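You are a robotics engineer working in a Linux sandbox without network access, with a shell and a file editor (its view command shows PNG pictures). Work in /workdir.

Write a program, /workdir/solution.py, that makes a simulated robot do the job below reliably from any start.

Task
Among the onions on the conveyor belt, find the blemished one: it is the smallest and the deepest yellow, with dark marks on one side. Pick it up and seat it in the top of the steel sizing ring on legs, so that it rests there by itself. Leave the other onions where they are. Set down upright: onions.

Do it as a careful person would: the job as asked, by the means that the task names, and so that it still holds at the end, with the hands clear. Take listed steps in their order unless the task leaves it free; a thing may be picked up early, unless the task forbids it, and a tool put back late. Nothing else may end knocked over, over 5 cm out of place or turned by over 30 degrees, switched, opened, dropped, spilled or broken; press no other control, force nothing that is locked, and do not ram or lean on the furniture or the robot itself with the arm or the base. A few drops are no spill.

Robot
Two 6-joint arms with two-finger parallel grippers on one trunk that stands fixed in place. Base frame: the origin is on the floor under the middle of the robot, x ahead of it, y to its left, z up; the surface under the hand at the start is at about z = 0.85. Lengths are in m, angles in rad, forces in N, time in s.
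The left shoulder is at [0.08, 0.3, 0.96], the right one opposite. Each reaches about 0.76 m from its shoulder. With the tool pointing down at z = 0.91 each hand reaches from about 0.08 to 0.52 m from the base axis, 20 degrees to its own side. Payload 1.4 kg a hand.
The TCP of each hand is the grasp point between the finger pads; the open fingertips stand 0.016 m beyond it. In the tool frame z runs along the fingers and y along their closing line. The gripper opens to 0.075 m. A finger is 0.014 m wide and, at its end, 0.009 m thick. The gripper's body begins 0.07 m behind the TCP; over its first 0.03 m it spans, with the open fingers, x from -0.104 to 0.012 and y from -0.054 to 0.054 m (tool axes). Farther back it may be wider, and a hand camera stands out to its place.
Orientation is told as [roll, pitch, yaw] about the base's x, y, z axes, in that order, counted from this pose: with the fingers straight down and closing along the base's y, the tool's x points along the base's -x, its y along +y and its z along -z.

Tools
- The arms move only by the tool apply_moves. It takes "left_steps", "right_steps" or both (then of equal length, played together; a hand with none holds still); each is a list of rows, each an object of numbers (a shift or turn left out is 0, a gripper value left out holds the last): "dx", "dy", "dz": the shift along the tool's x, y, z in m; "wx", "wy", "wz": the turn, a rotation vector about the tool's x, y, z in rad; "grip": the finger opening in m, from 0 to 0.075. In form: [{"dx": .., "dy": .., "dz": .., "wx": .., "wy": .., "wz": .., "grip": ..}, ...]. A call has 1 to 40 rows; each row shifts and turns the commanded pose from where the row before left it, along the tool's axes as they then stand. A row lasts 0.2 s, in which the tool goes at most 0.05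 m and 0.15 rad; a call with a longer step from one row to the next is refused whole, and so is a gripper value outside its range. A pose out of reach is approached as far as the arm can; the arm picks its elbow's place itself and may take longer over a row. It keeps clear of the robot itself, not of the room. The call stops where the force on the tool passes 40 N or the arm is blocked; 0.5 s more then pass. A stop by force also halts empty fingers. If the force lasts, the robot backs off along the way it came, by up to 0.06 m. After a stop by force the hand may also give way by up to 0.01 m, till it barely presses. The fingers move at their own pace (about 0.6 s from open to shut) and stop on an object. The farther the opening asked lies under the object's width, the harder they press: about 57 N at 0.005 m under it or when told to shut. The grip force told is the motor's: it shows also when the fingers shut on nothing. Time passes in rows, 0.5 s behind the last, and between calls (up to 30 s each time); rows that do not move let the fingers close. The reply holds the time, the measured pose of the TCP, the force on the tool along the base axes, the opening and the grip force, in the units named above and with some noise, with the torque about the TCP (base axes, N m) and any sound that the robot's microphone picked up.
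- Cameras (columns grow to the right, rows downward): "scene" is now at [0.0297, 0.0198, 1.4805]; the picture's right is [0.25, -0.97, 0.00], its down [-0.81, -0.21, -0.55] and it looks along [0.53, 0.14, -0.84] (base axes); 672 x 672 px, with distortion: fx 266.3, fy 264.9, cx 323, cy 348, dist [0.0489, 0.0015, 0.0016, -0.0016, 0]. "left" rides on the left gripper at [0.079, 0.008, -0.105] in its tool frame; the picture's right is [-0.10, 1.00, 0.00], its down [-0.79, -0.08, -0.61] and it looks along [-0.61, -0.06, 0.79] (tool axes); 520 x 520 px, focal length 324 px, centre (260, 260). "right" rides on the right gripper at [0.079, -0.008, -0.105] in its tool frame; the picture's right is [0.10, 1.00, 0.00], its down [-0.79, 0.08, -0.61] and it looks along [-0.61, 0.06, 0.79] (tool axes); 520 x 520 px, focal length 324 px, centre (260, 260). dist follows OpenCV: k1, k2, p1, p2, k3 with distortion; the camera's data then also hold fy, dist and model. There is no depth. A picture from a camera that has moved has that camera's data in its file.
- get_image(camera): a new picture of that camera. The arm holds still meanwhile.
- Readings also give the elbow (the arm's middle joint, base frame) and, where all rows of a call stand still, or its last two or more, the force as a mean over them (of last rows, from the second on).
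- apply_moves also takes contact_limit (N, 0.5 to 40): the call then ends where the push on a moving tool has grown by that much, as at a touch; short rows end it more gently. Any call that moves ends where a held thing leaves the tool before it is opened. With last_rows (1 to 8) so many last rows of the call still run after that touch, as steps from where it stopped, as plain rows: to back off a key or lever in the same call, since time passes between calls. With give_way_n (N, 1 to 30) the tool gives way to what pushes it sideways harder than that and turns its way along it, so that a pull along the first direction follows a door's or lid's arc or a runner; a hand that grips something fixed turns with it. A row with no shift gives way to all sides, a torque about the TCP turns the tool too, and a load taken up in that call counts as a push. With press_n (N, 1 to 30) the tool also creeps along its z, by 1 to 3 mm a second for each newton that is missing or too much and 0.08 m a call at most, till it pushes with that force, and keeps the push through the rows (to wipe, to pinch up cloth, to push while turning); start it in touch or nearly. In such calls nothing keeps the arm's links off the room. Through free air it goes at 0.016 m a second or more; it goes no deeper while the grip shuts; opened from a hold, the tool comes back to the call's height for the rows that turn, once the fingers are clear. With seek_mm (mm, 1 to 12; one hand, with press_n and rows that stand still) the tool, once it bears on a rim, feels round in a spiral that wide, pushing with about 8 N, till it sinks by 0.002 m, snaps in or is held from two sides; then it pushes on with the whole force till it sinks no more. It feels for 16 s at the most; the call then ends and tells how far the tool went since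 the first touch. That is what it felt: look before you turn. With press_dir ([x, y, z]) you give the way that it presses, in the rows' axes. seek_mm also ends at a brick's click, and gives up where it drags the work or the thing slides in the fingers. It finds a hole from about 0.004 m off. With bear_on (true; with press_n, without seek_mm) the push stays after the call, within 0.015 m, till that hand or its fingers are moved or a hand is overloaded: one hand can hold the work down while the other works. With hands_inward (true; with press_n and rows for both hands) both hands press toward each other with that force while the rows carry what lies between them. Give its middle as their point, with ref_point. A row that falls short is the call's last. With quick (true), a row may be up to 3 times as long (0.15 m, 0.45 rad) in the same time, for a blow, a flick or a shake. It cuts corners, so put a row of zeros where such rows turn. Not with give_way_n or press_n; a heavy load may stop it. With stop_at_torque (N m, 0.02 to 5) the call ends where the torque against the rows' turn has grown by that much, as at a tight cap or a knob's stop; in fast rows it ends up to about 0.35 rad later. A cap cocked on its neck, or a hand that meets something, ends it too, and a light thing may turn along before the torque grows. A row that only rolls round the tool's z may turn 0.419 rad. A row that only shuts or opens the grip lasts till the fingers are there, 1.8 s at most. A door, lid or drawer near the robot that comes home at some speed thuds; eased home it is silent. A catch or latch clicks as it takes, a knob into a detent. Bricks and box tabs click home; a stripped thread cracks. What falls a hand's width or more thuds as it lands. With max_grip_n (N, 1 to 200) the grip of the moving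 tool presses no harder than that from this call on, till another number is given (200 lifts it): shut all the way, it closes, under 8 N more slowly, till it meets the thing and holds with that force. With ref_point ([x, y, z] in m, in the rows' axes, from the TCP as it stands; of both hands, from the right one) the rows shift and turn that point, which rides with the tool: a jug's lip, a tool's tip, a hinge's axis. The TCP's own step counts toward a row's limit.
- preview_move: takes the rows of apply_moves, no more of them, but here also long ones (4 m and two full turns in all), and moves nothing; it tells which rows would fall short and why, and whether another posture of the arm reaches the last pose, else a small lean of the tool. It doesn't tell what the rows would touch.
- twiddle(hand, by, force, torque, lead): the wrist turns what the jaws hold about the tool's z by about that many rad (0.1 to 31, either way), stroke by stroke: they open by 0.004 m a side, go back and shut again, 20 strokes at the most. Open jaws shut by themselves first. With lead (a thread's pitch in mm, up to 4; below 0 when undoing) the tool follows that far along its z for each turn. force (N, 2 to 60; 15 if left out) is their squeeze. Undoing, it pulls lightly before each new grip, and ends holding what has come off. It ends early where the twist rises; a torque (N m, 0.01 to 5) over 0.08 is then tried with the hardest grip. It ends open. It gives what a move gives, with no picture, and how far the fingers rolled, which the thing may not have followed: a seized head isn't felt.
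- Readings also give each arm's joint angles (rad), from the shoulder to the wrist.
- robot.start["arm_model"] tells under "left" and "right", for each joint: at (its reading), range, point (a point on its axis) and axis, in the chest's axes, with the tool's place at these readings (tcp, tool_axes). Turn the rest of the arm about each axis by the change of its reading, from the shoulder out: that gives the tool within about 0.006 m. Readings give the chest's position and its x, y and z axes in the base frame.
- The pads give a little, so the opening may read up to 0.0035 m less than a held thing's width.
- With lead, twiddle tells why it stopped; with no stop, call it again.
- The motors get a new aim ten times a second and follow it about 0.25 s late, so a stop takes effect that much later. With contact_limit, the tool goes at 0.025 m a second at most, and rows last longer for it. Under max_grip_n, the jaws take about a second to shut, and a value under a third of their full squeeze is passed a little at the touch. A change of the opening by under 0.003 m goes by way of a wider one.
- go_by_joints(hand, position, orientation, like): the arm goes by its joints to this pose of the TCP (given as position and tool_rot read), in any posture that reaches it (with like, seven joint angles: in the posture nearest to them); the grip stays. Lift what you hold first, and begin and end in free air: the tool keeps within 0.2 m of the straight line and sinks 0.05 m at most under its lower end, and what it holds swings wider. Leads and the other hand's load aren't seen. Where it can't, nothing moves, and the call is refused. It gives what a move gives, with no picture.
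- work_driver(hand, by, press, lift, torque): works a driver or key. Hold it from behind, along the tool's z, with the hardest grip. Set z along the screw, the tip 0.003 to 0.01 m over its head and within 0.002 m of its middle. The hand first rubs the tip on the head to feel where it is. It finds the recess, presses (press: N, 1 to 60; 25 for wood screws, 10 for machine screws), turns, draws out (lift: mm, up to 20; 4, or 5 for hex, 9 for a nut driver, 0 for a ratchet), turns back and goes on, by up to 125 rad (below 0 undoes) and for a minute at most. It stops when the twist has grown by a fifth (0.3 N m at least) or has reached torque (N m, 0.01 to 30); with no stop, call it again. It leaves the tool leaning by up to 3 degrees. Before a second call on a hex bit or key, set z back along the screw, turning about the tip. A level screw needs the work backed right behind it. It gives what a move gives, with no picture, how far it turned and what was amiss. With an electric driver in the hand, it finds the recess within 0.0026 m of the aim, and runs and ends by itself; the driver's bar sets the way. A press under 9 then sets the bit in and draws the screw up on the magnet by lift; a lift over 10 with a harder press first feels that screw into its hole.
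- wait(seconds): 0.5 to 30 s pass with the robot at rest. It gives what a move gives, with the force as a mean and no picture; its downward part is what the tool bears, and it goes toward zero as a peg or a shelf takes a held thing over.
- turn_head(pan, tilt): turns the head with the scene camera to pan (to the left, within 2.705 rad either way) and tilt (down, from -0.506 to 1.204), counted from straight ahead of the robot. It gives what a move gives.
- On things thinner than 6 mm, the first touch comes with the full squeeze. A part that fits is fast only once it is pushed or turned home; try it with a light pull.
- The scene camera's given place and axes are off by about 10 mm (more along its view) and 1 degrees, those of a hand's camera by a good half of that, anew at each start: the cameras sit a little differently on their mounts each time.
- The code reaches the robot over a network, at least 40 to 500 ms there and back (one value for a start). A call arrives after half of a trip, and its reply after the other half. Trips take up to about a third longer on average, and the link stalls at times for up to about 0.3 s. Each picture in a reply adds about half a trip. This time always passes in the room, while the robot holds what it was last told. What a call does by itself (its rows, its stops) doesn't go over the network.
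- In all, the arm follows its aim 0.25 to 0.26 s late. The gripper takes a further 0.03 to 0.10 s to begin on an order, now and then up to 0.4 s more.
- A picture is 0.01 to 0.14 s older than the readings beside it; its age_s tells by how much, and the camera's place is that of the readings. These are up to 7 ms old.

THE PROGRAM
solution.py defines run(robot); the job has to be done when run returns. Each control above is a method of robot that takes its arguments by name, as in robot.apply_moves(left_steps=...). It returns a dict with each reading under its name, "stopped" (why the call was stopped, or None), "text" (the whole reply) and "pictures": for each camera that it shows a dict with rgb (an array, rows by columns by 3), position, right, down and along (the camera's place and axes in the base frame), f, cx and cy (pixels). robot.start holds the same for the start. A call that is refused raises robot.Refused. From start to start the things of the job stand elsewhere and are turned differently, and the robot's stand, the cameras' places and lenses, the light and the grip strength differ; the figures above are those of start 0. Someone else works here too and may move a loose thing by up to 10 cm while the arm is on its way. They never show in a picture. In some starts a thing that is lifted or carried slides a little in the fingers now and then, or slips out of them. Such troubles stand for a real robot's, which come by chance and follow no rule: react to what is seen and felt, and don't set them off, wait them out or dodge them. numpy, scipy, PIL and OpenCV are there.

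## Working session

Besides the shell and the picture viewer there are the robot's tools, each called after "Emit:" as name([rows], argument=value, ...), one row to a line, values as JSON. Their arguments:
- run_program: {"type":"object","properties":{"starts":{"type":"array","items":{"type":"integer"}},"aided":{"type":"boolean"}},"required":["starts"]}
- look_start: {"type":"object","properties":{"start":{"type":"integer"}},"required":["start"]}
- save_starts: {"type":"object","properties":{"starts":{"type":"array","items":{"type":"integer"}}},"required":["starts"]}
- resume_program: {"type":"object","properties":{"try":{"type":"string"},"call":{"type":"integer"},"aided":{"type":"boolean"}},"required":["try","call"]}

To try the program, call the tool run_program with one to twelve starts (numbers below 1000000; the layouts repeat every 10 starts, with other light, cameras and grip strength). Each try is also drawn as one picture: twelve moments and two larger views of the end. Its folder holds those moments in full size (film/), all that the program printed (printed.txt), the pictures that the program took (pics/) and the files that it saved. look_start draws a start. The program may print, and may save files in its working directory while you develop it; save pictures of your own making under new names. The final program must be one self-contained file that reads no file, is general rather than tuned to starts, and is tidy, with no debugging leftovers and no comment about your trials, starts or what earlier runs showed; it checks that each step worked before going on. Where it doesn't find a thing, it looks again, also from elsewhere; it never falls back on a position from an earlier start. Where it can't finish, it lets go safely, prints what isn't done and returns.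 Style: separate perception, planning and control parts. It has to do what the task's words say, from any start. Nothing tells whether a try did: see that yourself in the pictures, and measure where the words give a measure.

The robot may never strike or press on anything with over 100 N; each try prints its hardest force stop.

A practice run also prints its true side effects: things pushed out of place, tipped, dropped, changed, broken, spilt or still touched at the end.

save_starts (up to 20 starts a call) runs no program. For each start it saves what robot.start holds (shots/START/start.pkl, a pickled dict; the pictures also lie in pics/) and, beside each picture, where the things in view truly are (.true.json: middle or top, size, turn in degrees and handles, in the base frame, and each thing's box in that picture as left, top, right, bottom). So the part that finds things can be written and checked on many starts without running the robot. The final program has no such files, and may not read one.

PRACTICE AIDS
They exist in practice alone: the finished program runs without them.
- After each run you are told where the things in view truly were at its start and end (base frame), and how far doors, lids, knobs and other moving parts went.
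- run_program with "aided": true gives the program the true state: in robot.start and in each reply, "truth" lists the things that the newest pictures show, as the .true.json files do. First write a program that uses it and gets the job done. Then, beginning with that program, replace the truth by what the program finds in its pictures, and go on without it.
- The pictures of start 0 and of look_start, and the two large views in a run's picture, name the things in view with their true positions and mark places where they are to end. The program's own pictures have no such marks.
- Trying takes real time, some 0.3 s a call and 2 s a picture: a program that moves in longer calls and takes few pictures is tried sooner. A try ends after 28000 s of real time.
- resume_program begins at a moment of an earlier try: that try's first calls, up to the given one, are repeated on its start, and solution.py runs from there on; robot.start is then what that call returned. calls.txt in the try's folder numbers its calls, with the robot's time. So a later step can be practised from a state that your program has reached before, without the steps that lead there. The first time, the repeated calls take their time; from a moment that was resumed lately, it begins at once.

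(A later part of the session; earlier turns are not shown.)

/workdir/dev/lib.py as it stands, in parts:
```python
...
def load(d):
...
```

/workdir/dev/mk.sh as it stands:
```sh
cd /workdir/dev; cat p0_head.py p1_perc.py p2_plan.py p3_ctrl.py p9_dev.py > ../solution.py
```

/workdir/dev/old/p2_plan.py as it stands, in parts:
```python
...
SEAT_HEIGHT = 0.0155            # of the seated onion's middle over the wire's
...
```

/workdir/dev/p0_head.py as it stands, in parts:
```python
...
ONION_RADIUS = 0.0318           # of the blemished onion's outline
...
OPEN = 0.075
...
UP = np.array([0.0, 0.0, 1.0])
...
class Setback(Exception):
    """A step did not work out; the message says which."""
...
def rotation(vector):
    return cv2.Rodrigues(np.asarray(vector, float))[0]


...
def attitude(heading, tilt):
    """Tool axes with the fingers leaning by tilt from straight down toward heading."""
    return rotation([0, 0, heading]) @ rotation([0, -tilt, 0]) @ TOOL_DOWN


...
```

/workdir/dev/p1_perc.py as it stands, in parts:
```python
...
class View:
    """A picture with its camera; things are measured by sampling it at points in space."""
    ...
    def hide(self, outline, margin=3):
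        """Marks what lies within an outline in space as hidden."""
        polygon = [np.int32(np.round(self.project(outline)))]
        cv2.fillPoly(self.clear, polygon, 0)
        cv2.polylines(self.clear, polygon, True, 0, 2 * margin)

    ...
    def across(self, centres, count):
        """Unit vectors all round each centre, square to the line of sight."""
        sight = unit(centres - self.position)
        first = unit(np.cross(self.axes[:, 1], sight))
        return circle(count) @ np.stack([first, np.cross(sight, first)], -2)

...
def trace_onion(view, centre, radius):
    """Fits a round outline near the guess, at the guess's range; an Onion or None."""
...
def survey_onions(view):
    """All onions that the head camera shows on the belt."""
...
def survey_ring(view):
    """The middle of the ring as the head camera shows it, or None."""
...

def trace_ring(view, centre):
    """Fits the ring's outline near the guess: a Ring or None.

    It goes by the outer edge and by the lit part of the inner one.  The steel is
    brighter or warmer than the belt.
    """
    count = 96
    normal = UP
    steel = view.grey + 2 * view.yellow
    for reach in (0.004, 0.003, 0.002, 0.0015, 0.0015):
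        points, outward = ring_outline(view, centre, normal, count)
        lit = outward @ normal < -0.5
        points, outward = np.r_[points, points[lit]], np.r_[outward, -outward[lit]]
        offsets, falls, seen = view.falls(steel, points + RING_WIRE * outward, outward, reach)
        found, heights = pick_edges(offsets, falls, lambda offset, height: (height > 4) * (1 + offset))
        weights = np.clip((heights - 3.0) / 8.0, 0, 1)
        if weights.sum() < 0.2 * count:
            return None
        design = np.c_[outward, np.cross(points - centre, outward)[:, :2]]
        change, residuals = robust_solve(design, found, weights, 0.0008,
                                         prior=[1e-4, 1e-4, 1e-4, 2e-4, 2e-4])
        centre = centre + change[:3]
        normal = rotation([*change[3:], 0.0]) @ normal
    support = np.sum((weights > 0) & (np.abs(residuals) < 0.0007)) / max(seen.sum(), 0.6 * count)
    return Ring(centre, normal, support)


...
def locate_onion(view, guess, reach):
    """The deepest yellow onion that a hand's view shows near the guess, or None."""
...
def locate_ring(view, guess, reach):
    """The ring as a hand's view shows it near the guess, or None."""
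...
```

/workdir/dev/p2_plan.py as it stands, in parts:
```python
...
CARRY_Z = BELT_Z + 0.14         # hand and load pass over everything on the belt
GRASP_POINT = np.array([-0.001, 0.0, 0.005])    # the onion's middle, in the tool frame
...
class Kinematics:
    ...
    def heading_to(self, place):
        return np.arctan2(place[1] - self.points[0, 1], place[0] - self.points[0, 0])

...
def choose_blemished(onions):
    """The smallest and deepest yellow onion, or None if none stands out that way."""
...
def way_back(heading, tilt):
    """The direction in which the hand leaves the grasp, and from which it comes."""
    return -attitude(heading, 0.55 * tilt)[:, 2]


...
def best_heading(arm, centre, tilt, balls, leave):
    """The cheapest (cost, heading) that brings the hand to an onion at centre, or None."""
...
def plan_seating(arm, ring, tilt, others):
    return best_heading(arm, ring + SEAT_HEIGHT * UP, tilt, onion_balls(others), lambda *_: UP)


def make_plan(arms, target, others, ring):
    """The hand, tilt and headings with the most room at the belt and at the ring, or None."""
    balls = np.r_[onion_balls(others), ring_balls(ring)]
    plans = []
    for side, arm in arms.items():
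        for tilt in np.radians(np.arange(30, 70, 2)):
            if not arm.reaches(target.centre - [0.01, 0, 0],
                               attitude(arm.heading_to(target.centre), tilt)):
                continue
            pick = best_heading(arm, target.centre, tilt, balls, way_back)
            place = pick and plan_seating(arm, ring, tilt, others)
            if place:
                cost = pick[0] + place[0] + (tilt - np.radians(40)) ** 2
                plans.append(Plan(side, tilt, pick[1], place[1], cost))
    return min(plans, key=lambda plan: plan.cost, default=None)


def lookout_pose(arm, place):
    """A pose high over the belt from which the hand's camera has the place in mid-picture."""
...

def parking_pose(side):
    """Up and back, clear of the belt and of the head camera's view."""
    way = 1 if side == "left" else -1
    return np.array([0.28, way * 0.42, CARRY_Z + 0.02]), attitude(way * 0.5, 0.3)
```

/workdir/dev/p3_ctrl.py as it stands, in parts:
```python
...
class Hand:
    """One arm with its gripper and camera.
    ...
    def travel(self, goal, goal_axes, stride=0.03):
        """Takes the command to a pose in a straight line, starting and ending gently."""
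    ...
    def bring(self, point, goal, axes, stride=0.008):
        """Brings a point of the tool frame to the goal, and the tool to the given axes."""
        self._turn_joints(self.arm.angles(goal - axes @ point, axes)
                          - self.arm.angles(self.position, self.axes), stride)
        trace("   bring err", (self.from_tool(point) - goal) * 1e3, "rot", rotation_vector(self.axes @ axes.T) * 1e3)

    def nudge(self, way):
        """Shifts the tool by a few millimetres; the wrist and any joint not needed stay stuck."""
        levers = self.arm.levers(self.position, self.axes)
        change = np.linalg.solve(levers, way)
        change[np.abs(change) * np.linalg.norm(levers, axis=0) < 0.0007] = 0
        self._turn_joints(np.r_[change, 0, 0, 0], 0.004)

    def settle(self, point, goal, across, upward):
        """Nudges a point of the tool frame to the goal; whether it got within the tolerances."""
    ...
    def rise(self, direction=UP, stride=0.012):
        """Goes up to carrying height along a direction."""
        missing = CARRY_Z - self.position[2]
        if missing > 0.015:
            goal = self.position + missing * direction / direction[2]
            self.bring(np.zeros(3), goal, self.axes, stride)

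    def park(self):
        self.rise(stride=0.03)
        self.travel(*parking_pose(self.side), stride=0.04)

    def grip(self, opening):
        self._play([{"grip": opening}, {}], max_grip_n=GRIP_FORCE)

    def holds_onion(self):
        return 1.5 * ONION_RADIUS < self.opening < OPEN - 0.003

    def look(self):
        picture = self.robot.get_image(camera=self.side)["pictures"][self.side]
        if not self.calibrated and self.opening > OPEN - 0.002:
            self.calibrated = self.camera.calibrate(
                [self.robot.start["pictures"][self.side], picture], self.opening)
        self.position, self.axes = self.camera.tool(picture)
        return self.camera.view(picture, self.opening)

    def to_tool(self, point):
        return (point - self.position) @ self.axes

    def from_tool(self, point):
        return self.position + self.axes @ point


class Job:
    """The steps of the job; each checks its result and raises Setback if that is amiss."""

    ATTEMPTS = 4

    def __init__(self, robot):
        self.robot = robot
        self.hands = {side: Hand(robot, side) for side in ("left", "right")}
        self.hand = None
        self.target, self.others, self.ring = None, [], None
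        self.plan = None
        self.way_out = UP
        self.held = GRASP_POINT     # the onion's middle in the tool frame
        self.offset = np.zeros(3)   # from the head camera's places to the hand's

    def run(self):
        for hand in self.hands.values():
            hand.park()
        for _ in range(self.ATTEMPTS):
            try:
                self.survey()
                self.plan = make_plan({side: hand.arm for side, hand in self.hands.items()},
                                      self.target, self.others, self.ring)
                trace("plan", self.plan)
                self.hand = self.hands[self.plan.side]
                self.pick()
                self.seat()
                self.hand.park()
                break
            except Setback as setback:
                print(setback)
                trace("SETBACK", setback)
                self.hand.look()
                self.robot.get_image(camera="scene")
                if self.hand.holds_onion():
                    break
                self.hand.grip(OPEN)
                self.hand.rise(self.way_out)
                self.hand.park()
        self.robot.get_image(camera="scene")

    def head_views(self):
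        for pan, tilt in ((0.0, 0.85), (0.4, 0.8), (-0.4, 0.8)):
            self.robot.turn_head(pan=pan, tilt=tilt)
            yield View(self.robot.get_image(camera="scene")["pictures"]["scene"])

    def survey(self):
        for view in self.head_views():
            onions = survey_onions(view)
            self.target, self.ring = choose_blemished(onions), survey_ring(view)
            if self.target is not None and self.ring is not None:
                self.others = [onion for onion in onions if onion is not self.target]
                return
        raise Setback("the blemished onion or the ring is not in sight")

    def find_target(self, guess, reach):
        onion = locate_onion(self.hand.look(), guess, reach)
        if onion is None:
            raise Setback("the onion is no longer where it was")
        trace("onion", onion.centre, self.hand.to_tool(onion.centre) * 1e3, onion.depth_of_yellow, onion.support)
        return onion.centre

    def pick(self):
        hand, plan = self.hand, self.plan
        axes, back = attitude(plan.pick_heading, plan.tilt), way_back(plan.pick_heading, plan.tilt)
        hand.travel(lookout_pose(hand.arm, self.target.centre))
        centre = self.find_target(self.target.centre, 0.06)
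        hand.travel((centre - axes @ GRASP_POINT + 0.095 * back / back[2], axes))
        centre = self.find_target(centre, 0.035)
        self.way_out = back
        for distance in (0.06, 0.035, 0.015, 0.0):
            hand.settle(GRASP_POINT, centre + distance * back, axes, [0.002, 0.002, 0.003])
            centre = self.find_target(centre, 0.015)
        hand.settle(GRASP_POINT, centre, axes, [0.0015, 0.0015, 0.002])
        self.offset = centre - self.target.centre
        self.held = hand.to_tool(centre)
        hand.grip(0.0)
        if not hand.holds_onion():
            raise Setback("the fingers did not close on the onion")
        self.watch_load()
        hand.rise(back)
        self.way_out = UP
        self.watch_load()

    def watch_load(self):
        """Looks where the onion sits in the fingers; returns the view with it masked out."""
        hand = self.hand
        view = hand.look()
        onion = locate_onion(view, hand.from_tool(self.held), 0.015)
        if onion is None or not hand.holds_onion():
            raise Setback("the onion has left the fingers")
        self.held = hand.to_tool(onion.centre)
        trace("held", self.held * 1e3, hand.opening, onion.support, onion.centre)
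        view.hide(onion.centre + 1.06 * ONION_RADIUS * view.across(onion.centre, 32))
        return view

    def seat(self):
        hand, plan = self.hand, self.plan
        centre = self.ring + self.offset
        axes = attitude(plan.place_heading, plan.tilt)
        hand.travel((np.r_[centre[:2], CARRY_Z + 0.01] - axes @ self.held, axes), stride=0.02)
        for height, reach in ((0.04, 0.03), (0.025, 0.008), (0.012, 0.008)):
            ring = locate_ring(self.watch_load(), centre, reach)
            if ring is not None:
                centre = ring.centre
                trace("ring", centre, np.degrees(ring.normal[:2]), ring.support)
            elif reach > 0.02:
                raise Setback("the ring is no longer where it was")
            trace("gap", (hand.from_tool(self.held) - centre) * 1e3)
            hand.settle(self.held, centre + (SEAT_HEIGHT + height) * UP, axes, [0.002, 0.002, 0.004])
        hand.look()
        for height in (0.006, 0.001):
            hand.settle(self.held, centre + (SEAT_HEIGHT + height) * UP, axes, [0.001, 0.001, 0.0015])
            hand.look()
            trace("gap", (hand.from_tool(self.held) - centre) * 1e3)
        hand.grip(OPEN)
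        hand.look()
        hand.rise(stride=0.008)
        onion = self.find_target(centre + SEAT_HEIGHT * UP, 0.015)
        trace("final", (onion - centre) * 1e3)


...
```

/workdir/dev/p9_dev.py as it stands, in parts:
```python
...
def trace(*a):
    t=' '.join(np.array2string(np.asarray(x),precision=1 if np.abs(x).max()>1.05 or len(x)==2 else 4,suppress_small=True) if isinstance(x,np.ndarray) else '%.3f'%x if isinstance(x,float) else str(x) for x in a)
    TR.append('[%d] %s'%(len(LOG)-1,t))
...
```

```bash
cd /workdir/dev; python3 - <<'E'
s=open('p3_ctrl.py').read()
a=s.index('class Job:')
s=s[:a]+'''class Job:
    """The steps of the job; each checks its result and raises Setback if that is amiss."""

    ATTEMPTS = 7

    def __init__(self, robot):
        self.robot = robot
        self.hands = {side: Hand(robot, side) for side in ("left", "right")}
        self.hand = self.hands["left"]
        self.target, self.others, self.ring = None, [], None    # as the head camera has them
        self.offset = np.zeros(3)   # from the head camera's places to the hand's
        self.plan = None
        self.way_out = UP
        self.source = None          # where the onion was picked up
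        self.held = None            # its middle in the tool frame while it is in the hand

    def run(self):
        for _ in range(self.ATTEMPTS):
            try:
                if self.held is None:
                    self.clear_hands()
                    if self.is_seated():
                        return True
                    self.survey()
                    self.pick()
                else:
                    self.find_ring_again()
                self.seat()
            except Setback as setback:
                print(f"Setback: {setback}.")
                trace("SETBACK", setback)
        return False

    def clear_hands(self):
        if self.hand.opening < OPEN - 0.002:
            self.hand.grip(OPEN)
        self.hand.rise(self.way_out)
        self.way_out = UP
        for hand in self.hands.values():
            hand.park()

    def head_views(self):
        for pan, tilt in ((0.0, 0.85), (0.4, 0.8), (-0.4, 0.8)):
            self.robot.turn_head(pan=pan, tilt=tilt)
            yield View(self.robot.get_image(camera="scene")["pictures"]["scene"])

    def is_seated(self):
        return self.source is not None and any(
            shows_seated(view, self.ring) for view in self.head_views())

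    def survey(self):
        """Finds the onions and the ring with the head camera, and plans the job."""
        for view in self.head_views():
            onions = survey_onions(view)
            target, ring = choose_blemished(onions), survey_ring(view)
            if target is not None and ring is not None:
                break
        else:
            raise Setback("the blemished onion or the ring is not in sight")
        self.target, self.ring = target.centre, ring
        self.others = [onion for onion in onions if onion is not target]
        self.plan = make_plan({side: hand.arm for side, hand in self.hands.items()},
                              self.target, self.others, self.ring)
        trace("plan", self.plan and (self.plan.side, np.round(np.degrees([self.plan.tilt, self.plan.pick_heading, self.plan.place_heading])), round(self.plan.cost, 2)), self.target, self.ring)
        if self.plan is None:
            raise Setback("neither hand has room to take the onion to the ring")
        self.hand = self.hands[self.plan.side]

    def find_target(self, guess, reach):
        onion = locate_onion(self.hand.look(), guess, reach)
        if onion is None:
            raise Setback("the onion is no longer where it was")
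        trace("onion", onion.centre, self.hand.to_tool(onion.centre) * 1e3, onion.depth_of_yellow, onion.support)
        return onion.centre

    def pick(self):
        hand, plan = self.hand, self.plan
        axes, back = attitude(plan.pick_heading, plan.tilt), way_back(plan.pick_heading, plan.tilt)
        hand.travel(*lookout_pose(hand.arm, self.target))
        centre = self.find_target(self.target, 0.03)
        hand.travel(centre - axes @ GRASP_POINT + 0.095 * back / back[2], axes)
        centre = self.find_target(centre, 0.02)
        self.way_out = back
        for distance in (0.06, 0.035, 0.01):
            hand.bring(GRASP_POINT, centre + distance * back, axes)
            centre = self.find_target(centre, 0.012)
        hand.settle(GRASP_POINT, centre, 0.0025, 0.0025)
        centre = self.find_target(centre, 0.012)
        if not hand.settle(GRASP_POINT, centre, 0.004, 0.004):
            raise Setback("the fingers do not get round the onion")
        self.source, self.offset = centre, centre - self.target
        hand.grip(0.0)
        self.held = hand.to_tool(centre)
        self.watch_load()
        hand.rise(back)
        self.way_out = UP
        self.watch_load()

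    def watch_load(self):
        """Looks where the onion sits in the fingers; returns the view with it masked out."""
        hand = self.hand
        view = hand.look()
        if not hand.holds_onion():
            self.held = None
            raise Setback("the onion is not in the fingers")
        onion = locate_onion(view, hand.from_tool(self.held), 0.015)
        if onion is not None and onion.support > 0.7:
            self.held = hand.to_tool(onion.centre)
        trace("held", self.held * 1e3, hand.opening, onion and onion.support)
        centre = hand.from_tool(self.held)
        view.hide(centre + 1.06 * ONION_RADIUS * view.across(centre, 32))
        return view

    def find_ring(self, guess, reach):
        """The ring's middle; its level plane corrects the lean in the hand's readings."""
        ring = locate_ring(self.watch_load(), guess, reach)
        if ring is None:
            raise Setback("the ring is no longer where it was")
        onion = self.hand.from_tool(self.held)
        centre = onion + rotation(np.cross(ring.normal, UP)) @ (ring.centre - onion)
        trace("ring", centre, np.degrees(ring.normal[:2]), ring.support, "gap", (onion - centre) * 1e3)
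        return centre

    def find_ring_again(self):
        """Takes the load aside, finds the ring with the head camera and plans the seating anew."""
        hand, plan = self.hand, self.plan
        self.watch_load()
        hand.rise(self.way_out)
        self.way_out = UP
        hand.travel(*waiting_pose(hand.arm, plan.tilt))
        for view in self.head_views():
            ring = survey_ring(view)
            seating = ring is not None and plan_seating(hand.arm, ring, plan.tilt, survey_onions(view))
            if seating:
                self.ring, plan.place_heading = ring, seating[1]
                return
        raise Setback("the ring is out of sight or out of reach")

    def seat(self):
        hand, plan = self.hand, self.plan
        centre = self.ring + self.offset
        axes = attitude(plan.place_heading, plan.tilt)
        hand.travel(np.r_[centre[:2], CARRY_Z + 0.01] - axes @ self.held, axes, stride=0.02)
        centre = self.find_ring(centre, 0.03)
        for height in (0.04, 0.025):
            hand.bring(self.held, centre + (SEAT_HEIGHT + height) * UP, axes)
            centre = self.find_ring(centre, 0.01)
        seat = centre + SEAT_HEIGHT * UP
        hand.settle(self.held, seat + 0.015 * UP, 0.002, 0.003)
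        self.watch_load()
        hand.settle(self.held, seat + 0.007 * UP, 0.001, 0.003)
        hand.look()
        for _ in range(3):
            height = (hand.from_tool(self.held) - seat)[2]
            if height > 0.0015:
                hand.nudge(-height * UP)
                trace("   down", (hand.from_tool(self.held) - seat) * 1e3)
        hand.look()
        self.ring = centre - self.offset
        self.held = None
        hand.grip(OPEN)
        hand.rise(stride=0.008)
        onion = self.find_target(seat, 0.012)
        trace("final", (onion - seat) * 1e3)


def run(robot):
    if Job(robot).run():
        print("Done: the blemished onion rests in the ring.")
    else:
        print("Not done.")


'''
s=s.replace('''    def park(self):
        self.rise(stride=0.03)
        self.travel(*parking_pose(self.side), stride=0.04)
''','''    def park(self):
        position, axes = parking_pose(self.side)
        if np.linalg.norm(self.position - position) > 0.03:
            self.rise(stride=0.03)
            self.travel(position, axes, stride=0.04)
''')
open('p3_ctrl.py','w').write(s)
s=open('p2_plan.py').read()
s=s.replace('''target.centre - [0.01, 0, 0],
                               attitude(arm.heading_to(target.centre), tilt)):''','''target - [0.01, 0, 0], attitude(arm.heading_to(target), tilt)):''')
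s=s.replace("best_heading(arm, target.centre, tilt","best_heading(arm, target, tilt")
s=s.replace('''def parking_pose(side):''','''def waiting_pose(arm, tilt):
    """Over the belt, but out of the head camera's view of its middle."""
    position = np.array([0.52, 1.25 * arm.points[0, 1], CARRY_Z])
    return position, attitude(arm.heading_to(position), tilt)


def parking_pose(side):''')
open('p2_plan.py','w').write(s)
s=open('p1_perc.py').read()
s=s.replace('''def trace_ring(view, centre):''','''def shows_seated(view, ring):
    """Whether the head camera shows an onion in the seat of the ring."""
    seat = ring + SEAT_HEIGHT * UP
    onion = trace_onion(view, seat, ONION_RADIUS)
    return (onion is not None and onion.support > 0.5
            and np.linalg.norm(onion.centre - seat) < 0.012)


def trace_ring(view, centre):''')
open('p1_perc.py','w').write(s)
E
sh mk.sh
cat > sm.py <<'E'
import sys,glob,pickle,re,numpy as np
for d in sorted(glob.glob('/workdir/runs/%s_*'%sys.argv[1]),key=lambda d:int(d.split('start')[1])):
    t=open(d+'/trace.txt').read()
    L=pickle.load(open(d+'/log.pkl','rb'))
    tr=re.findall(r'truth (\[.*?\]) yaw (\S+) tilt (\d+)',t)
    print(d.split('/')[-1],'tilts',''.join(x[2]+' ' for x in tr[-7:]),'end',tr[-1][0] if tr else '','|',re.findall(r'down (.*)',t)[-1:],re.findall(r'final (.*)',t)[-1:],'|',' '.join(re.findall(r'\[\d+\] (?:SETBACK|STOP).*',t))[:300],'|',open(d+'/printed.txt').read().strip()[-60:].split('\n')[-1][:30])
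E
```

```text
(no output)
```

Emit:
run_program(starts=[10,11,12,13,14,15,16,17,18,19], aided=true)

```text
start 10: the program ran to its end; ended at 109 s after 66 calls; force stops 1, the hardest at 41 N; side effects: none; picture: runs/010_start10/film.png
truly, at the start (base frame, m): blemished onion middle [0.706, 0.265, 0.882], turned 176.0 degrees; small sizing ring top [0.51, 0.0, 0.915], turned 0.0 degrees; onion middle [0.574, -0.34, 0.883], turned 0.0 degrees; onion middle [0.628, 0.17, 0.885], turned 0.0 degrees; small sizing ring middle [0.511, -0.014, 0.886], turned 0.0 degrees; onion middle [0.716, -0.354, 0.886], turned 0.0 degrees; onion middle [0.708, -0.433, 0.881], turned 0.0 degrees; onion middle [0.759, 0.123, 0.881], turned 0.0 degrees; onion middle [0.715, 0.024, 0.887], turned 0.0 degrees
truly, at the end (base frame, m): blemished onion middle [0.508, -0.001, 0.939], turned 120.0 degrees; small sizing ring top [0.51, 0.0, 0.915], turned 0.0 degrees; onion middle [0.574, -0.34, 0.883], turned 0.0 degrees; onion middle [0.631, 0.168, 0.885], turned -10.0 degrees; onion middle [0.708, -0.433, 0.881], turned 0.0 degrees
Setback: a move was stopped: stopped in row 10 (left hand): the force on the tool passed its limit at 41 N (the readings are from after the stop); the commanded pose is now the measured one.
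Done: the blemished onion rests in the ring.

start 11: the program ran to its end; ended at 61 s after 43 calls; force stops 0; side effects: none; picture: runs/010_start11/film.png
truly, at the start (base frame, m): blemished onion middle [0.6, 0.136, 0.882], turned -7.0 degrees; small sizing ring top [0.51, 0.05, 0.915], turned 0.0 degrees; onion middle [0.574, -0.29, 0.883], turned 0.0 degrees; onion middle [0.628, 0.22, 0.885], turned 0.0 degrees; small sizing ring middle [0.511, 0.036, 0.886], turned 0.0 degrees; onion middle [0.716, -0.304, 0.886], turned 0.0 degrees; onion middle [0.708, -0.383, 0.881], turned 0.0 degrees; onion middle [0.759, 0.173, 0.881], turned 0.0 degrees; onion middle [0.715, 0.074, 0.887], turned 0.0 degrees
truly, at the end (base frame, m): blemished onion middle [0.512, 0.051, 0.94], turned -24.0 degrees; small sizing ring top [0.51, 0.05, 0.915], turned 0.0 degrees; onion middle [0.574, -0.29, 0.883], turned 0.0 degrees; onion middle [0.628, 0.22, 0.885], turned 0.0 degrees; small sizing ring middle [0.511, 0.036, 0.886], turned 0.0 degrees
Done: the blemished onion rests in the ring.

start 12: the program ran to its end; ended at 73 s after 47 calls; force stops 0; side effects: none; picture: runs/010_start12/film.png
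truly, at the start (base frame, m): blemished onion middle [0.617, -0.008, 0.882], turned -100.0 degrees; small sizing ring top [0.51, -0.05, 0.915], turned 0.0 degrees; small sizing ring middle [0.511, -0.064, 0.886], turned 0.0 degrees; onion middle [0.628, 0.12, 0.885], turned 0.0 degrees; onion middle [0.708, -0.483, 0.881], turned 0.0 degrees; onion middle [0.715, -0.026, 0.887], turned 0.0 degrees; onion middle [0.759, 0.073, 0.881], turned 0.0 degrees
truly, at the end (base frame, m): blemished onion middle [0.511, -0.05, 0.939], turned -76.0 degrees; small sizing ring top [0.51, -0.05, 0.915], turned 0.0 degrees; onion middle [0.574, -0.39, 0.883], turned 0.0 degrees; small sizing ring middle [0.511, -0.064, 0.886], turned 0.0 degrees
Done: the blemished onion rests in the ring.

start 13: the program ran to its end; ended at 65 s after 44 calls; force stops 0; side effects: none; picture: runs/010_start13/film.png
truly, at the start (base frame, m): blemished onion middle [0.618, 0.083, 0.882], turned -8.0 degrees; small sizing ring top [0.51, 0.0, 0.915], turned 0.0 degrees; onion middle [0.574, -0.34, 0.883], turned 0.0 degrees; onion middle [0.628, 0.17, 0.885], turned 0.0 degrees; small sizing ring middle [0.511, -0.014, 0.886], turned 0.0 degrees; onion middle [0.716, -0.354, 0.886], turned 0.0 degrees; onion middle [0.708, -0.433, 0.881], turned 0.0 degrees; onion middle [0.759, 0.123, 0.881], turned 0.0 degrees; onion middle [0.715, 0.024, 0.887], turned 0.0 degrees
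truly, at the end (base frame, m): blemished onion middle [0.511, 0.0, 0.94], turned -40.0 degrees; small sizing ring top [0.51, 0.0, 0.915], turned 0.0 degrees; onion middle [0.574, -0.34, 0.883], turned 0.0 degrees; onion middle [0.628, 0.17, 0.885], turned 0.0 degrees; onion middle [0.708, -0.433, 0.881], turned 0.0 degrees
Done: the blemished onion rests in the ring.

start 14: the program ran to its end; ended at 66 s after 45 calls; force stops 0; side effects: none; picture: runs/010_start14/film.png
truly, at the start (base frame, m): blemished onion middle [0.583, 0.166, 0.882], turned 73.0 degrees; small sizing ring top [0.56, 0.05, 0.915], turned 0.0 degrees; onion middle [0.624, -0.29, 0.883], turned 0.0 degrees; onion middle [0.678, 0.22, 0.885], turned 0.0 degrees; small sizing ring middle [0.561, 0.036, 0.886], turned 0.0 degrees; onion middle [0.766, -0.304, 0.886], turned 0.0 degrees; onion middle [0.758, -0.383, 0.881], turned 0.0 degrees; onion middle [0.809, 0.173, 0.881], turned 0.0 degrees; onion middle [0.765, 0.074, 0.887], turned 0.0 degrees
truly, at the end (base frame, m): blemished onion middle [0.557, 0.051, 0.939], turned 98.0 degrees; small sizing ring top [0.559, 0.051, 0.915], turned 1.0 degrees; onion middle [0.624, -0.29, 0.883], turned 0.0 degrees
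Done: the blemished onion rests in the ring.

start 15: the program ran to its end; ended at 81 s after 44 calls; force stops 0; side effects: none; picture: runs/010_start15/film.png
truly, at the start (base frame, m): blemished onion middle [0.588, 0.134, 0.882], turned 0.0 degrees; small sizing ring top [0.51, 0.05, 0.915], turned 0.0 degrees; onion middle [0.574, -0.29, 0.883], turned 0.0 degrees; onion middle [0.628, 0.22, 0.885], turned 0.0 degrees; small sizing ring middle [0.511, 0.036, 0.886], turned 0.0 degrees; onion middle [0.716, -0.304, 0.886], turned 0.0 degrees; onion middle [0.708, -0.383, 0.881], turned 0.0 degrees; onion middle [0.759, 0.173, 0.881], turned 0.0 degrees; onion middle [0.715, 0.074, 0.887], turned 0.0 degrees
truly, at the end (base frame, m): blemished onion middle [0.511, 0.05, 0.94], turned -41.0 degrees; small sizing ring top [0.51, 0.05, 0.915], turned 0.0 degrees; onion middle [0.574, -0.29, 0.883], turned 0.0 degrees; onion middle [0.628, 0.22, 0.885], turned 0.0 degrees; small sizing ring middle [0.511, 0.036, 0.886], turned 0.0 degrees
Done: the blemished onion rests in the ring.

start 16: the program ran to its end; ended at 81 s after 46 calls; force stops 0; side effects: none; picture: runs/010_start16/film.png
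truly, at the start (base frame, m): blemished onion middle [0.671, 0.081, 0.882], turned -91.0 degrees; small sizing ring top [0.56, 0.0, 0.915], turned 0.0 degrees; onion middle [0.624, -0.34, 0.883], turned 0.0 degrees; onion middle [0.678, 0.17, 0.885], turned 0.0 degrees; small sizing ring middle [0.561, -0.014, 0.886], turned 0.0 degrees; onion middle [0.766, -0.354, 0.886], turned 0.0 degrees; onion middle [0.758, -0.433, 0.881], turned 0.0 degrees; onion middle [0.809, 0.123, 0.881], turned 0.0 degrees
truly, at the end (base frame, m): blemished onion middle [0.561, -0.001, 0.939], turned -122.0 degrees; small sizing ring top [0.56, 0.0, 0.915], turned 0.0 degrees; onion middle [0.624, -0.34, 0.883], turned 0.0 degrees
Done: the blemished onion rests in the ring.

start 17: the program ran to its end; ended at 83 s after 46 calls; force stops 0; side effects: none; picture: runs/010_start17/film.png
truly, at the start (base frame, m): blemished onion middle [0.62, 0.083, 0.882], turned 81.0 degrees; small sizing ring top [0.51, 0.0, 0.915], turned 0.0 degrees; onion middle [0.574, -0.34, 0.883], turned 0.0 degrees; onion middle [0.628, 0.17, 0.885], turned 0.0 degrees; small sizing ring middle [0.511, -0.014, 0.886], turned 0.0 degrees; onion middle [0.716, -0.354, 0.886], turned 0.0 degrees; onion middle [0.759, 0.123, 0.881], turned 0.0 degrees; onion middle [0.715, 0.024, 0.887], turned 0.0 degrees
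truly, at the end (base frame, m): blemished onion middle [0.509, 0.001, 0.94], turned 49.0 degrees; small sizing ring top [0.51, 0.0, 0.915], turned 0.0 degrees; onion middle [0.574, -0.34, 0.883], turned 0.0 degrees; onion middle [0.628, 0.17, 0.885], turned 0.0 degrees
Done: the blemished onion rests in the ring.

start 18: the program ran to its end; ended at 58 s after 42 calls; force stops 0; side effects: none; picture: runs/010_start18/film.png
truly, at the start (base frame, m): blemished onion middle [0.531, 0.12, 0.882], turned 78.0 degrees; small sizing ring top [0.51, 0.0, 0.915], turned 0.0 degrees; onion middle [0.574, -0.34, 0.883], turned 0.0 degrees; onion middle [0.628, 0.17, 0.885], turned 0.0 degrees; small sizing ring middle [0.511, -0.014, 0.886], turned 0.0 degrees; onion middle [0.716, -0.354, 0.886], turned 0.0 degrees; onion middle [0.759, 0.123, 0.881], turned 0.0 degrees; onion middle [0.715, 0.024, 0.887], turned 0.0 degrees
truly, at the end (base frame, m): blemished onion middle [0.508, 0.0, 0.939], turned 98.0 degrees; small sizing ring top [0.51, 0.0, 0.915], turned 0.0 degrees; onion middle [0.574, -0.34, 0.883], turned 0.0 degrees; onion middle [0.628, 0.17, 0.885], turned 0.0 degrees; onion middle [0.708, -0.433, 0.881], turned 0.0 degrees
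Done: the blemished onion rests in the ring.

start 19: the program ran to its end; ended at 276 s after 117 calls; force stops 2, the hardest at 41 N; side effects: onion was pushed out of place; picture: runs/010_start19/film.png
truly, at the start (base frame, m): blemished onion middle [0.75, 0.263, 0.882], turned -151.0 degrees; small sizing ring top [0.51, 0.05, 0.915], turned 0.0 degrees; onion middle [0.574, -0.29, 0.883], turned 0.0 degrees; onion middle [0.628, 0.22, 0.885], turned 0.0 degrees; small sizing ring middle [0.511, 0.036, 0.886], turned 0.0 degrees; onion middle [0.716, -0.304, 0.886], turned 0.0 degrees; onion middle [0.708, -0.383, 0.881], turned 0.0 degrees; onion middle [0.759, 0.173, 0.881], turned 0.0 degrees; onion middle [0.715, 0.074, 0.887], turned 0.0 degrees
truly, at the end (base frame, m): blemished onion middle [0.511, 0.048, 0.94], turned -146.0 degrees; small sizing ring top [0.51, 0.05, 0.915], turned 0.0 degrees; onion middle [0.574, -0.29, 0.883], turned 0.0 degrees; small sizing ring middle [0.511, 0.036, 0.886], turned 0.0 degrees; onion middle [0.708, -0.383, 0.881], turned 0.0 degrees
Setback: a move was stopped: stopped in row 24 (left hand): the force on the tool passed its limit at 40 N (the readings are from after the stop); the commanded pose is now the measured one.
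Setback: a move was stopped: stopped in row 7 (left hand): the force on the tool passed its limit at 41 N (the readings are from after the stop); the commanded pose is now the measured one.
Setback: a move was stopped: stopped in row 22 (left hand): the arm was blocked (hand on something outside); the commanded pose is now the measured one.
Setback: a move was stopped: stopped in row 10 (left hand): the arm was blocked (hand on something outside); the commanded pose is now the measured one.
Setback: a move was stopped: stopped in row 39 (left hand): the arm was blocked (hand on something outside); the commanded pose is now the measured one.
Done: the blemished onion rests in the ring.
```

```bash
cd /workdir/dev; python3 sm.py 010 | cut -c1-200; head -40 ../runs/010_start10/trace.txt | cut -c1-170; head -60 ../runs/010_start19/trace.txt | cut -c1-170
```

```text
010_start10 tilts 3 3 5 5 6 3 3  end [0.508, -0.001, 0.939] | ['[ 1.6 -1.7  4.3]'] ['[-3.  -1.6  0.9]'] | [18] STOP stopped in row 10 (left hand): the force on the tool passed its limit at 41 N (the r
010_start11 tilts 1 1 1 2 3 4 4  end [0.512, 0.051, 0.94] | ['[-0.2  1.3  0.4]'] ['[-0.8 -1.8  0.2]'] |  | Done: the blemished onion rest
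010_start12 tilts 1 1 2 2 2 10 10  end [0.511, -0.05, 0.939] | ['[ 0.9 -1.4  3.9]'] ['[-1.1  2.6  1.5]'] |  | Done: the blemished onion rest
010_start13 tilts 1 1 1 2 2 2 2  end [0.511, 0.0, 0.94] | ['[-0.1  1.3  1. ]'] ['[-1.7  5.1  1.5]'] |  | Done: the blemished onion rest
010_start14 tilts 1 1 4 4 4 18 18  end [0.557, 0.051, 0.939] | ['[ 9.  -4.9  5.9]'] ['[-4.4  1.1  1.2]'] |  | Done: the blemished onion rest
010_start15 tilts 1 1 2 3 3 1 1  end [0.511, 0.05, 0.94] | ['[1.7 0.8 1.5]'] ['[-1.8  3.9  1.3]'] |  | Done: the blemished onion rest
010_start16 tilts 1 0 1 2 3 4 4  end [0.561, -0.001, 0.939] | ['[-1.4  0.2 -0.1]'] ['[-2.7  0.2  2.4]'] |  | Done: the blemished onion rest
010_start17 tilts 1 1 1 2 2 1 1  end [0.509, 0.001, 0.94] | ['[-0.9  0.2  1.3]'] ['[-0.4  1.2  1.5]'] |  | Done: the blemished onion rest
010_start18 tilts 3 3 3 3 3 19 19  end [0.508, 0.0, 0.939] | ['[ 2.2 -2.1  4.4]'] ['[-2.7 -0.5 -0.1]'] |  | Done: the blemished onion rest
010_start19 tilts 11 13 14 15 15 11 11  end [0.511, 0.048, 0.94] | ['[-0.4 -1.   1.3]'] ['[ 0.8 -2.1  1.5]'] | [11] STOP stopped in row 24 (left hand): the force on the tool passed its limit at 40 N (
[1]    bring err [-1.4 -0.9 -1.7] rot [ 0.1  5.  -3. ]
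[3]    bring err [-2.4 -0.4  2.2] rot [ 2.  1. -1.]
[6]       truth [0.706, 0.265, 0.882] yaw 176.000 tilt 0 ring []
[6] plan ('left', array([ 42.,  17., -34.]), np.float64(0.07)) [0.6898 0.2708 0.8823] [0.497 0.006 0.921]
[8]       truth [0.706, 0.265, 0.882] yaw 176.000 tilt 0 ring [[0.511, -0.014, 0.886]]
[8] onion [0.7046 0.2695 0.8884] [-48.3  -4.4 149.4] 0.336 0.976
[10]       truth [0.706, 0.265, 0.882] yaw 176.000 tilt 0 ring [[0.511, -0.014, 0.886]]
[10] onion [0.7066 0.2647 0.8908] [ 18.7 -12.2 114.2] 0.290 0.956
[11]    bring err [-74.9   9.5 -76.1] rot [ 61.2 293.   -8.7]
[12]       truth [0.706, 0.265, 0.882] yaw 176.000 tilt 0 ring [[0.511, -0.014, 0.886]]
[12] onion [0.7055 0.2658 0.8874] [-92.7 -24.8  28.2] 0.435 0.748
[13]    bring err [-53.8   3.  -51.9] rot [ 13.8 192.9  -5.5]
[14]       truth [0.706, 0.265, 0.882] yaw 176.000 tilt 0 ring [[0.511, -0.014, 0.886]]
[14] onion [0.7077 0.2665 0.8856] [-67.3 -16.4  24.3] 0.405 0.791
[15]    bring err [-63.7   0.9 -32.3] rot [ 12.1 197.  -26.4]
[16]       truth [0.706, 0.265, 0.882] yaw 176.000 tilt 0 ring [[0.511, -0.014, 0.886]]
[16] onion [0.7079 0.2682 0.8801] [-66.7 -14.7  23.9] 0.406 0.741
[16]    miss [67.8  2.1 17.1]
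[17]    miss [65.4  1.7 17.7]
[18] STOP stopped in row 10 (left hand): the force on the tool passed its limit at 41 N (the readings are from after the stop); the commanded pose is now the measured one
[18] SETBACK a move was stopped: stopped in row 10 (left hand): the force on the tool passed its limit at 41 N (the readings are from after the stop); the commanded pose 
[19]    bring err [  6.8  -1.  -14.9] rot [  6.  -28.4  13. ]
[22]       truth [0.706, 0.265, 0.882] yaw 176.000 tilt 0 ring []
[22] plan ('left', array([ 42.,  17., -34.]), np.float64(0.08)) [0.6898 0.2708 0.8823] [0.497 0.006 0.921]
[24]       truth [0.706, 0.265, 0.882] yaw 176.000 tilt 0 ring [[0.511, -0.014, 0.886]]
[24] onion [0.7049 0.269  0.8887] [-41.3  -8.6 141.5] 0.363 0.851
[26]       truth [0.706, 0.265, 0.882] yaw 176.000 tilt 0 ring [[0.511, -0.014, 0.886]]
[26] onion [0.7057 0.2622 0.8898] [44.4 -5.3 93.8] 0.291 0.871
[27]    bring err [-56.4   6.2 -74.6] rot [ 33.9 282.3  -2.2]
[28]       truth [0.706, 0.265, 0.882] yaw 176.000 tilt 0 ring [[0.511, -0.014, 0.886]]
[28] onion [0.7042 0.2646 0.8883] [-76.9 -16.6  21.8] 0.421 0.738
[29]    bring err [-6.1  0.6 -1.7] rot [0.9 9.7 0.4]
[30]       truth [0.706, 0.265, 0.882] yaw 176.000 tilt 0 ring [[0.511, -0.014, 0.886]]
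[30] onion [0.7055 0.2648 0.8884] [ 4.4 -2.9 41.8] 0.448 0.927
[31]    bring err [-13.5   1.1  -3.3] rot [ 4.4 26.5  4.7]
[32]       truth [0.706, 0.265, 0.882] yaw 176.000 tilt 0 ring [[0.511, -0.014, 0.886]]
[32] onion [0.7063 0.2645 0.8876] [-9.1 -5.9 21.4] 0.449 0.868
[32]    miss [17.8 -0.5 -7.2]
[33]    miss [ 6.  -0.6 -0.4]
[34]    miss [ 0.6 -0.2 -4. ]
[1]    bring err [-0.2  0.5  0.3] rot [-0. -0.  1.]
[3]    bring err [-0.7 -0.3 -1. ] rot [ 0.  9. -4.]
[6]       truth [0.75, 0.263, 0.882] yaw -151.000 tilt 0 ring [[0.511, 0.036, 0.886]]
[6] plan ('left', array([ 56., -39., -31.]), np.float64(0.5)) [0.7243 0.2522 0.8827] [0.492  0.0405 0.921 ]
[8]       truth [0.75, 0.263, 0.882] yaw -151.000 tilt 0 ring [[0.511, 0.036, 0.886]]
[8] onion [0.7479 0.2587 0.8931] [-102.4    4.   181.1] 0.350 0.857
[10]       truth [0.75, 0.263, 0.882] yaw -151.000 tilt 0 ring [[0.511, 0.036, 0.886]]
[10] onion [0.7514 0.2706 0.8938] [ 39.1  21.  110.9] 0.323 0.986
[11] STOP stopped in row 24 (left hand): the force on the tool passed its limit at 40 N (the readings are from after the stop); the commanded pose is now the measured one
[11] SETBACK a move was stopped: stopped in row 24 (left hand): the force on the tool passed its limit at 40 N (the readings are from after the stop); the commanded pose 
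[12]    bring err [-2.9 -3.8 -7.8] rot [ 7.4 41.2  8.4]
[15]       truth [0.75, 0.263, 0.882] yaw -151.000 tilt 0 ring [[0.511, 0.036, 0.886]]
[15] plan ('left', array([ 56., -39., -31.]), np.float64(0.46)) [0.7243 0.2521 0.8827] [0.492  0.0405 0.921 ]
[17]       truth [0.75, 0.263, 0.882] yaw -151.000 tilt 0 ring [[0.511, 0.036, 0.886]]
[17] onion [0.7481 0.2583 0.8933] [-108.8    4.9  178.7] 0.362 0.849
[19]       truth [0.75, 0.263, 0.882] yaw -151.000 tilt 0 ring [[0.511, 0.036, 0.886]]
[19] onion [0.7516 0.27   0.8934] [ 32.6  24.2 112.5] 0.326 0.981
[20]    bring err [-71.   -6.9 -45.9] rot [-32.8 175.6   8. ]
[21]       truth [0.75, 0.263, 0.882] yaw -151.000 tilt 0 ring [[0.511, 0.036, 0.886]]
[21] onion [0.7471 0.2671 0.8917] [-53.9  45.7  65.3] 0.393 0.897
[22]    bring err [-85.6   0.3 -52. ] rot [-121.3  245.9   -4.3]
[23]       truth [0.75, 0.263, 0.882] yaw -151.000 tilt 0 ring [[0.511, 0.036, 0.886]]
[23] onion [0.7479 0.2604 0.8809] [-76.5  44.2  58.5] 0.366 0.86806256
[24]    bring err [-91.7   9.8 -22.2] rot [  4.2 264.2  54.4]
[25]       truth [0.75, 0.263, 0.882] yaw -151.000 tilt 0 ring [[0.511, 0.036, 0.886]]
[25] onion [0.7496 0.2581 0.8827] [-79.8  40.5  50.3] 0.387 0.897
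[25]    miss [ 97.2 -14.9  15.3]
[26] STOP stopped in row 7 (left hand): the force on the tool passed its limit at 41 N (the readings are from after the stop); the commanded pose is now the measured one
[26] SETBACK a move was stopped: stopped in row 7 (left hand): the force on the tool passed its limit at 41 N (the readings are from after the stop); the commanded pose i
[27]    bring err [  1.4  -3.4 -18.5] rot [14.8 -9.2 -3.9]
[28]    bring err [-2.  -1.7  1.7] rot [-1.9 -9.1 -8. ]
[31]       truth [0.75, 0.263, 0.882] yaw -151.000 tilt 0 ring [[0.511, 0.036, 0.886]]
[31] plan ('left', array([ 56., -39., -31.]), np.float64(0.46)) [0.7243 0.2522 0.8827] [0.492  0.0405 0.921 ]
[33]       truth [0.75, 0.263, 0.882] yaw -151.000 tilt 0 ring [[0.511, 0.036, 0.886]]
[33] onion [0.7491 0.2587 0.8925] [-104.3    6.5  169.8] 0.376 0.832
[35]       truth [0.75, 0.263, 0.882] yaw -151.000 tilt 0 ring [[0.511, 0.036, 0.886]]
[35] onion [0.7516 0.2705 0.8928] [39.8 15.8 93.1] 0.340 0.987
[36]    bring err [-60.7  -6.  -31.7] rot [-13.  147.1  -3.3]
[37]       truth [0.75, 0.263, 0.882] yaw -151.000 tilt 0 ring [[0.511, 0.036, 0.886]]
[37] onion [0.748  0.267  0.8908] [-34.6  39.8  72.3] 0.408 0.825
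[38]    bring err [-59.1   0.4 -47.9] rot [-24.6 191.9   3.4]
[39]       truth [0.75, 0.263, 0.882] yaw -151.000 tilt 0 ring [[0.511, 0.036, 0.886]]
[39] onion [0.7507 0.2589 0.888 ] [-62.6  29.2  45.9] 0.387 0.877
[40] STOP stopped in row 22 (left hand): the arm was blocked (hand on something outside); the commanded pose is now the measured one
[40] SETBACK a move was stopped: stopped in row 22 (left hand): the arm was blocked (hand on something outside); the commanded pose is now the measured one
[41]    bring err [ 3.7 -3.1 -7.8] rot [20.8  5.6  2.5]
[44]       truth [0.75, 0.263, 0.882] yaw -151.000 tilt 0 ring [[0.511, 0.036, 0.886]]
[44] plan ('left', array([ 56., -39., -31.]), np.float64(0.5)) [0.7243 0.2521 0.8827] [0.492  0.0405 0.921 ]
[46]       truth [0.75, 0.263, 0.882] yaw -151.000 tilt 0 ring [[0.511, 0.036, 0.886]]
[46] onion [0.7493 0.2581 0.8921] [-112.8    3.6  169.3] 0.374 0.841
[48]       truth [0.75, 0.263, 0.882] yaw -151.000 tilt 0 ring [[0.511, 0.036, 0.886]]
[48] onion [0.7513 0.2697 0.8927] [ 26.7  21.9 100.5] 0.349 0.978
[49]    bring err [-90.2  -8.8 -70.6] rot [-122.8  291.7  -10.9]
[50]       truth [0.75, 0.263, 0.882] yaw -151.000 tilt 0 ring [[0.511, 0.036, 0.886]]
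[50] onion [0.7478 0.261  0.8836] [-85.6  48.7  60.6] 0.357 0.830793
[51]    bring err [-91.7   3.8 -42.3] rot [-18.6 327.3  38.6]
[52]       truth [0.75, 0.263, 0.882] yaw -151.000 tilt 0 ring [[0.511, 0.036, 0.886]]
[52] onion [0.749  0.2597 0.8849] [-88.5  44.1  51.4] 0.378 0.88713425
[53] STOP stopped in row 10 (left hand): the arm was blocked (hand on something outside); the commanded pose is now the measured one
[53] SETBACK a move was stopped: stopped in row 10 (left hand): the arm was blocked (hand on something outside); the commanded pose is now the measured one
```

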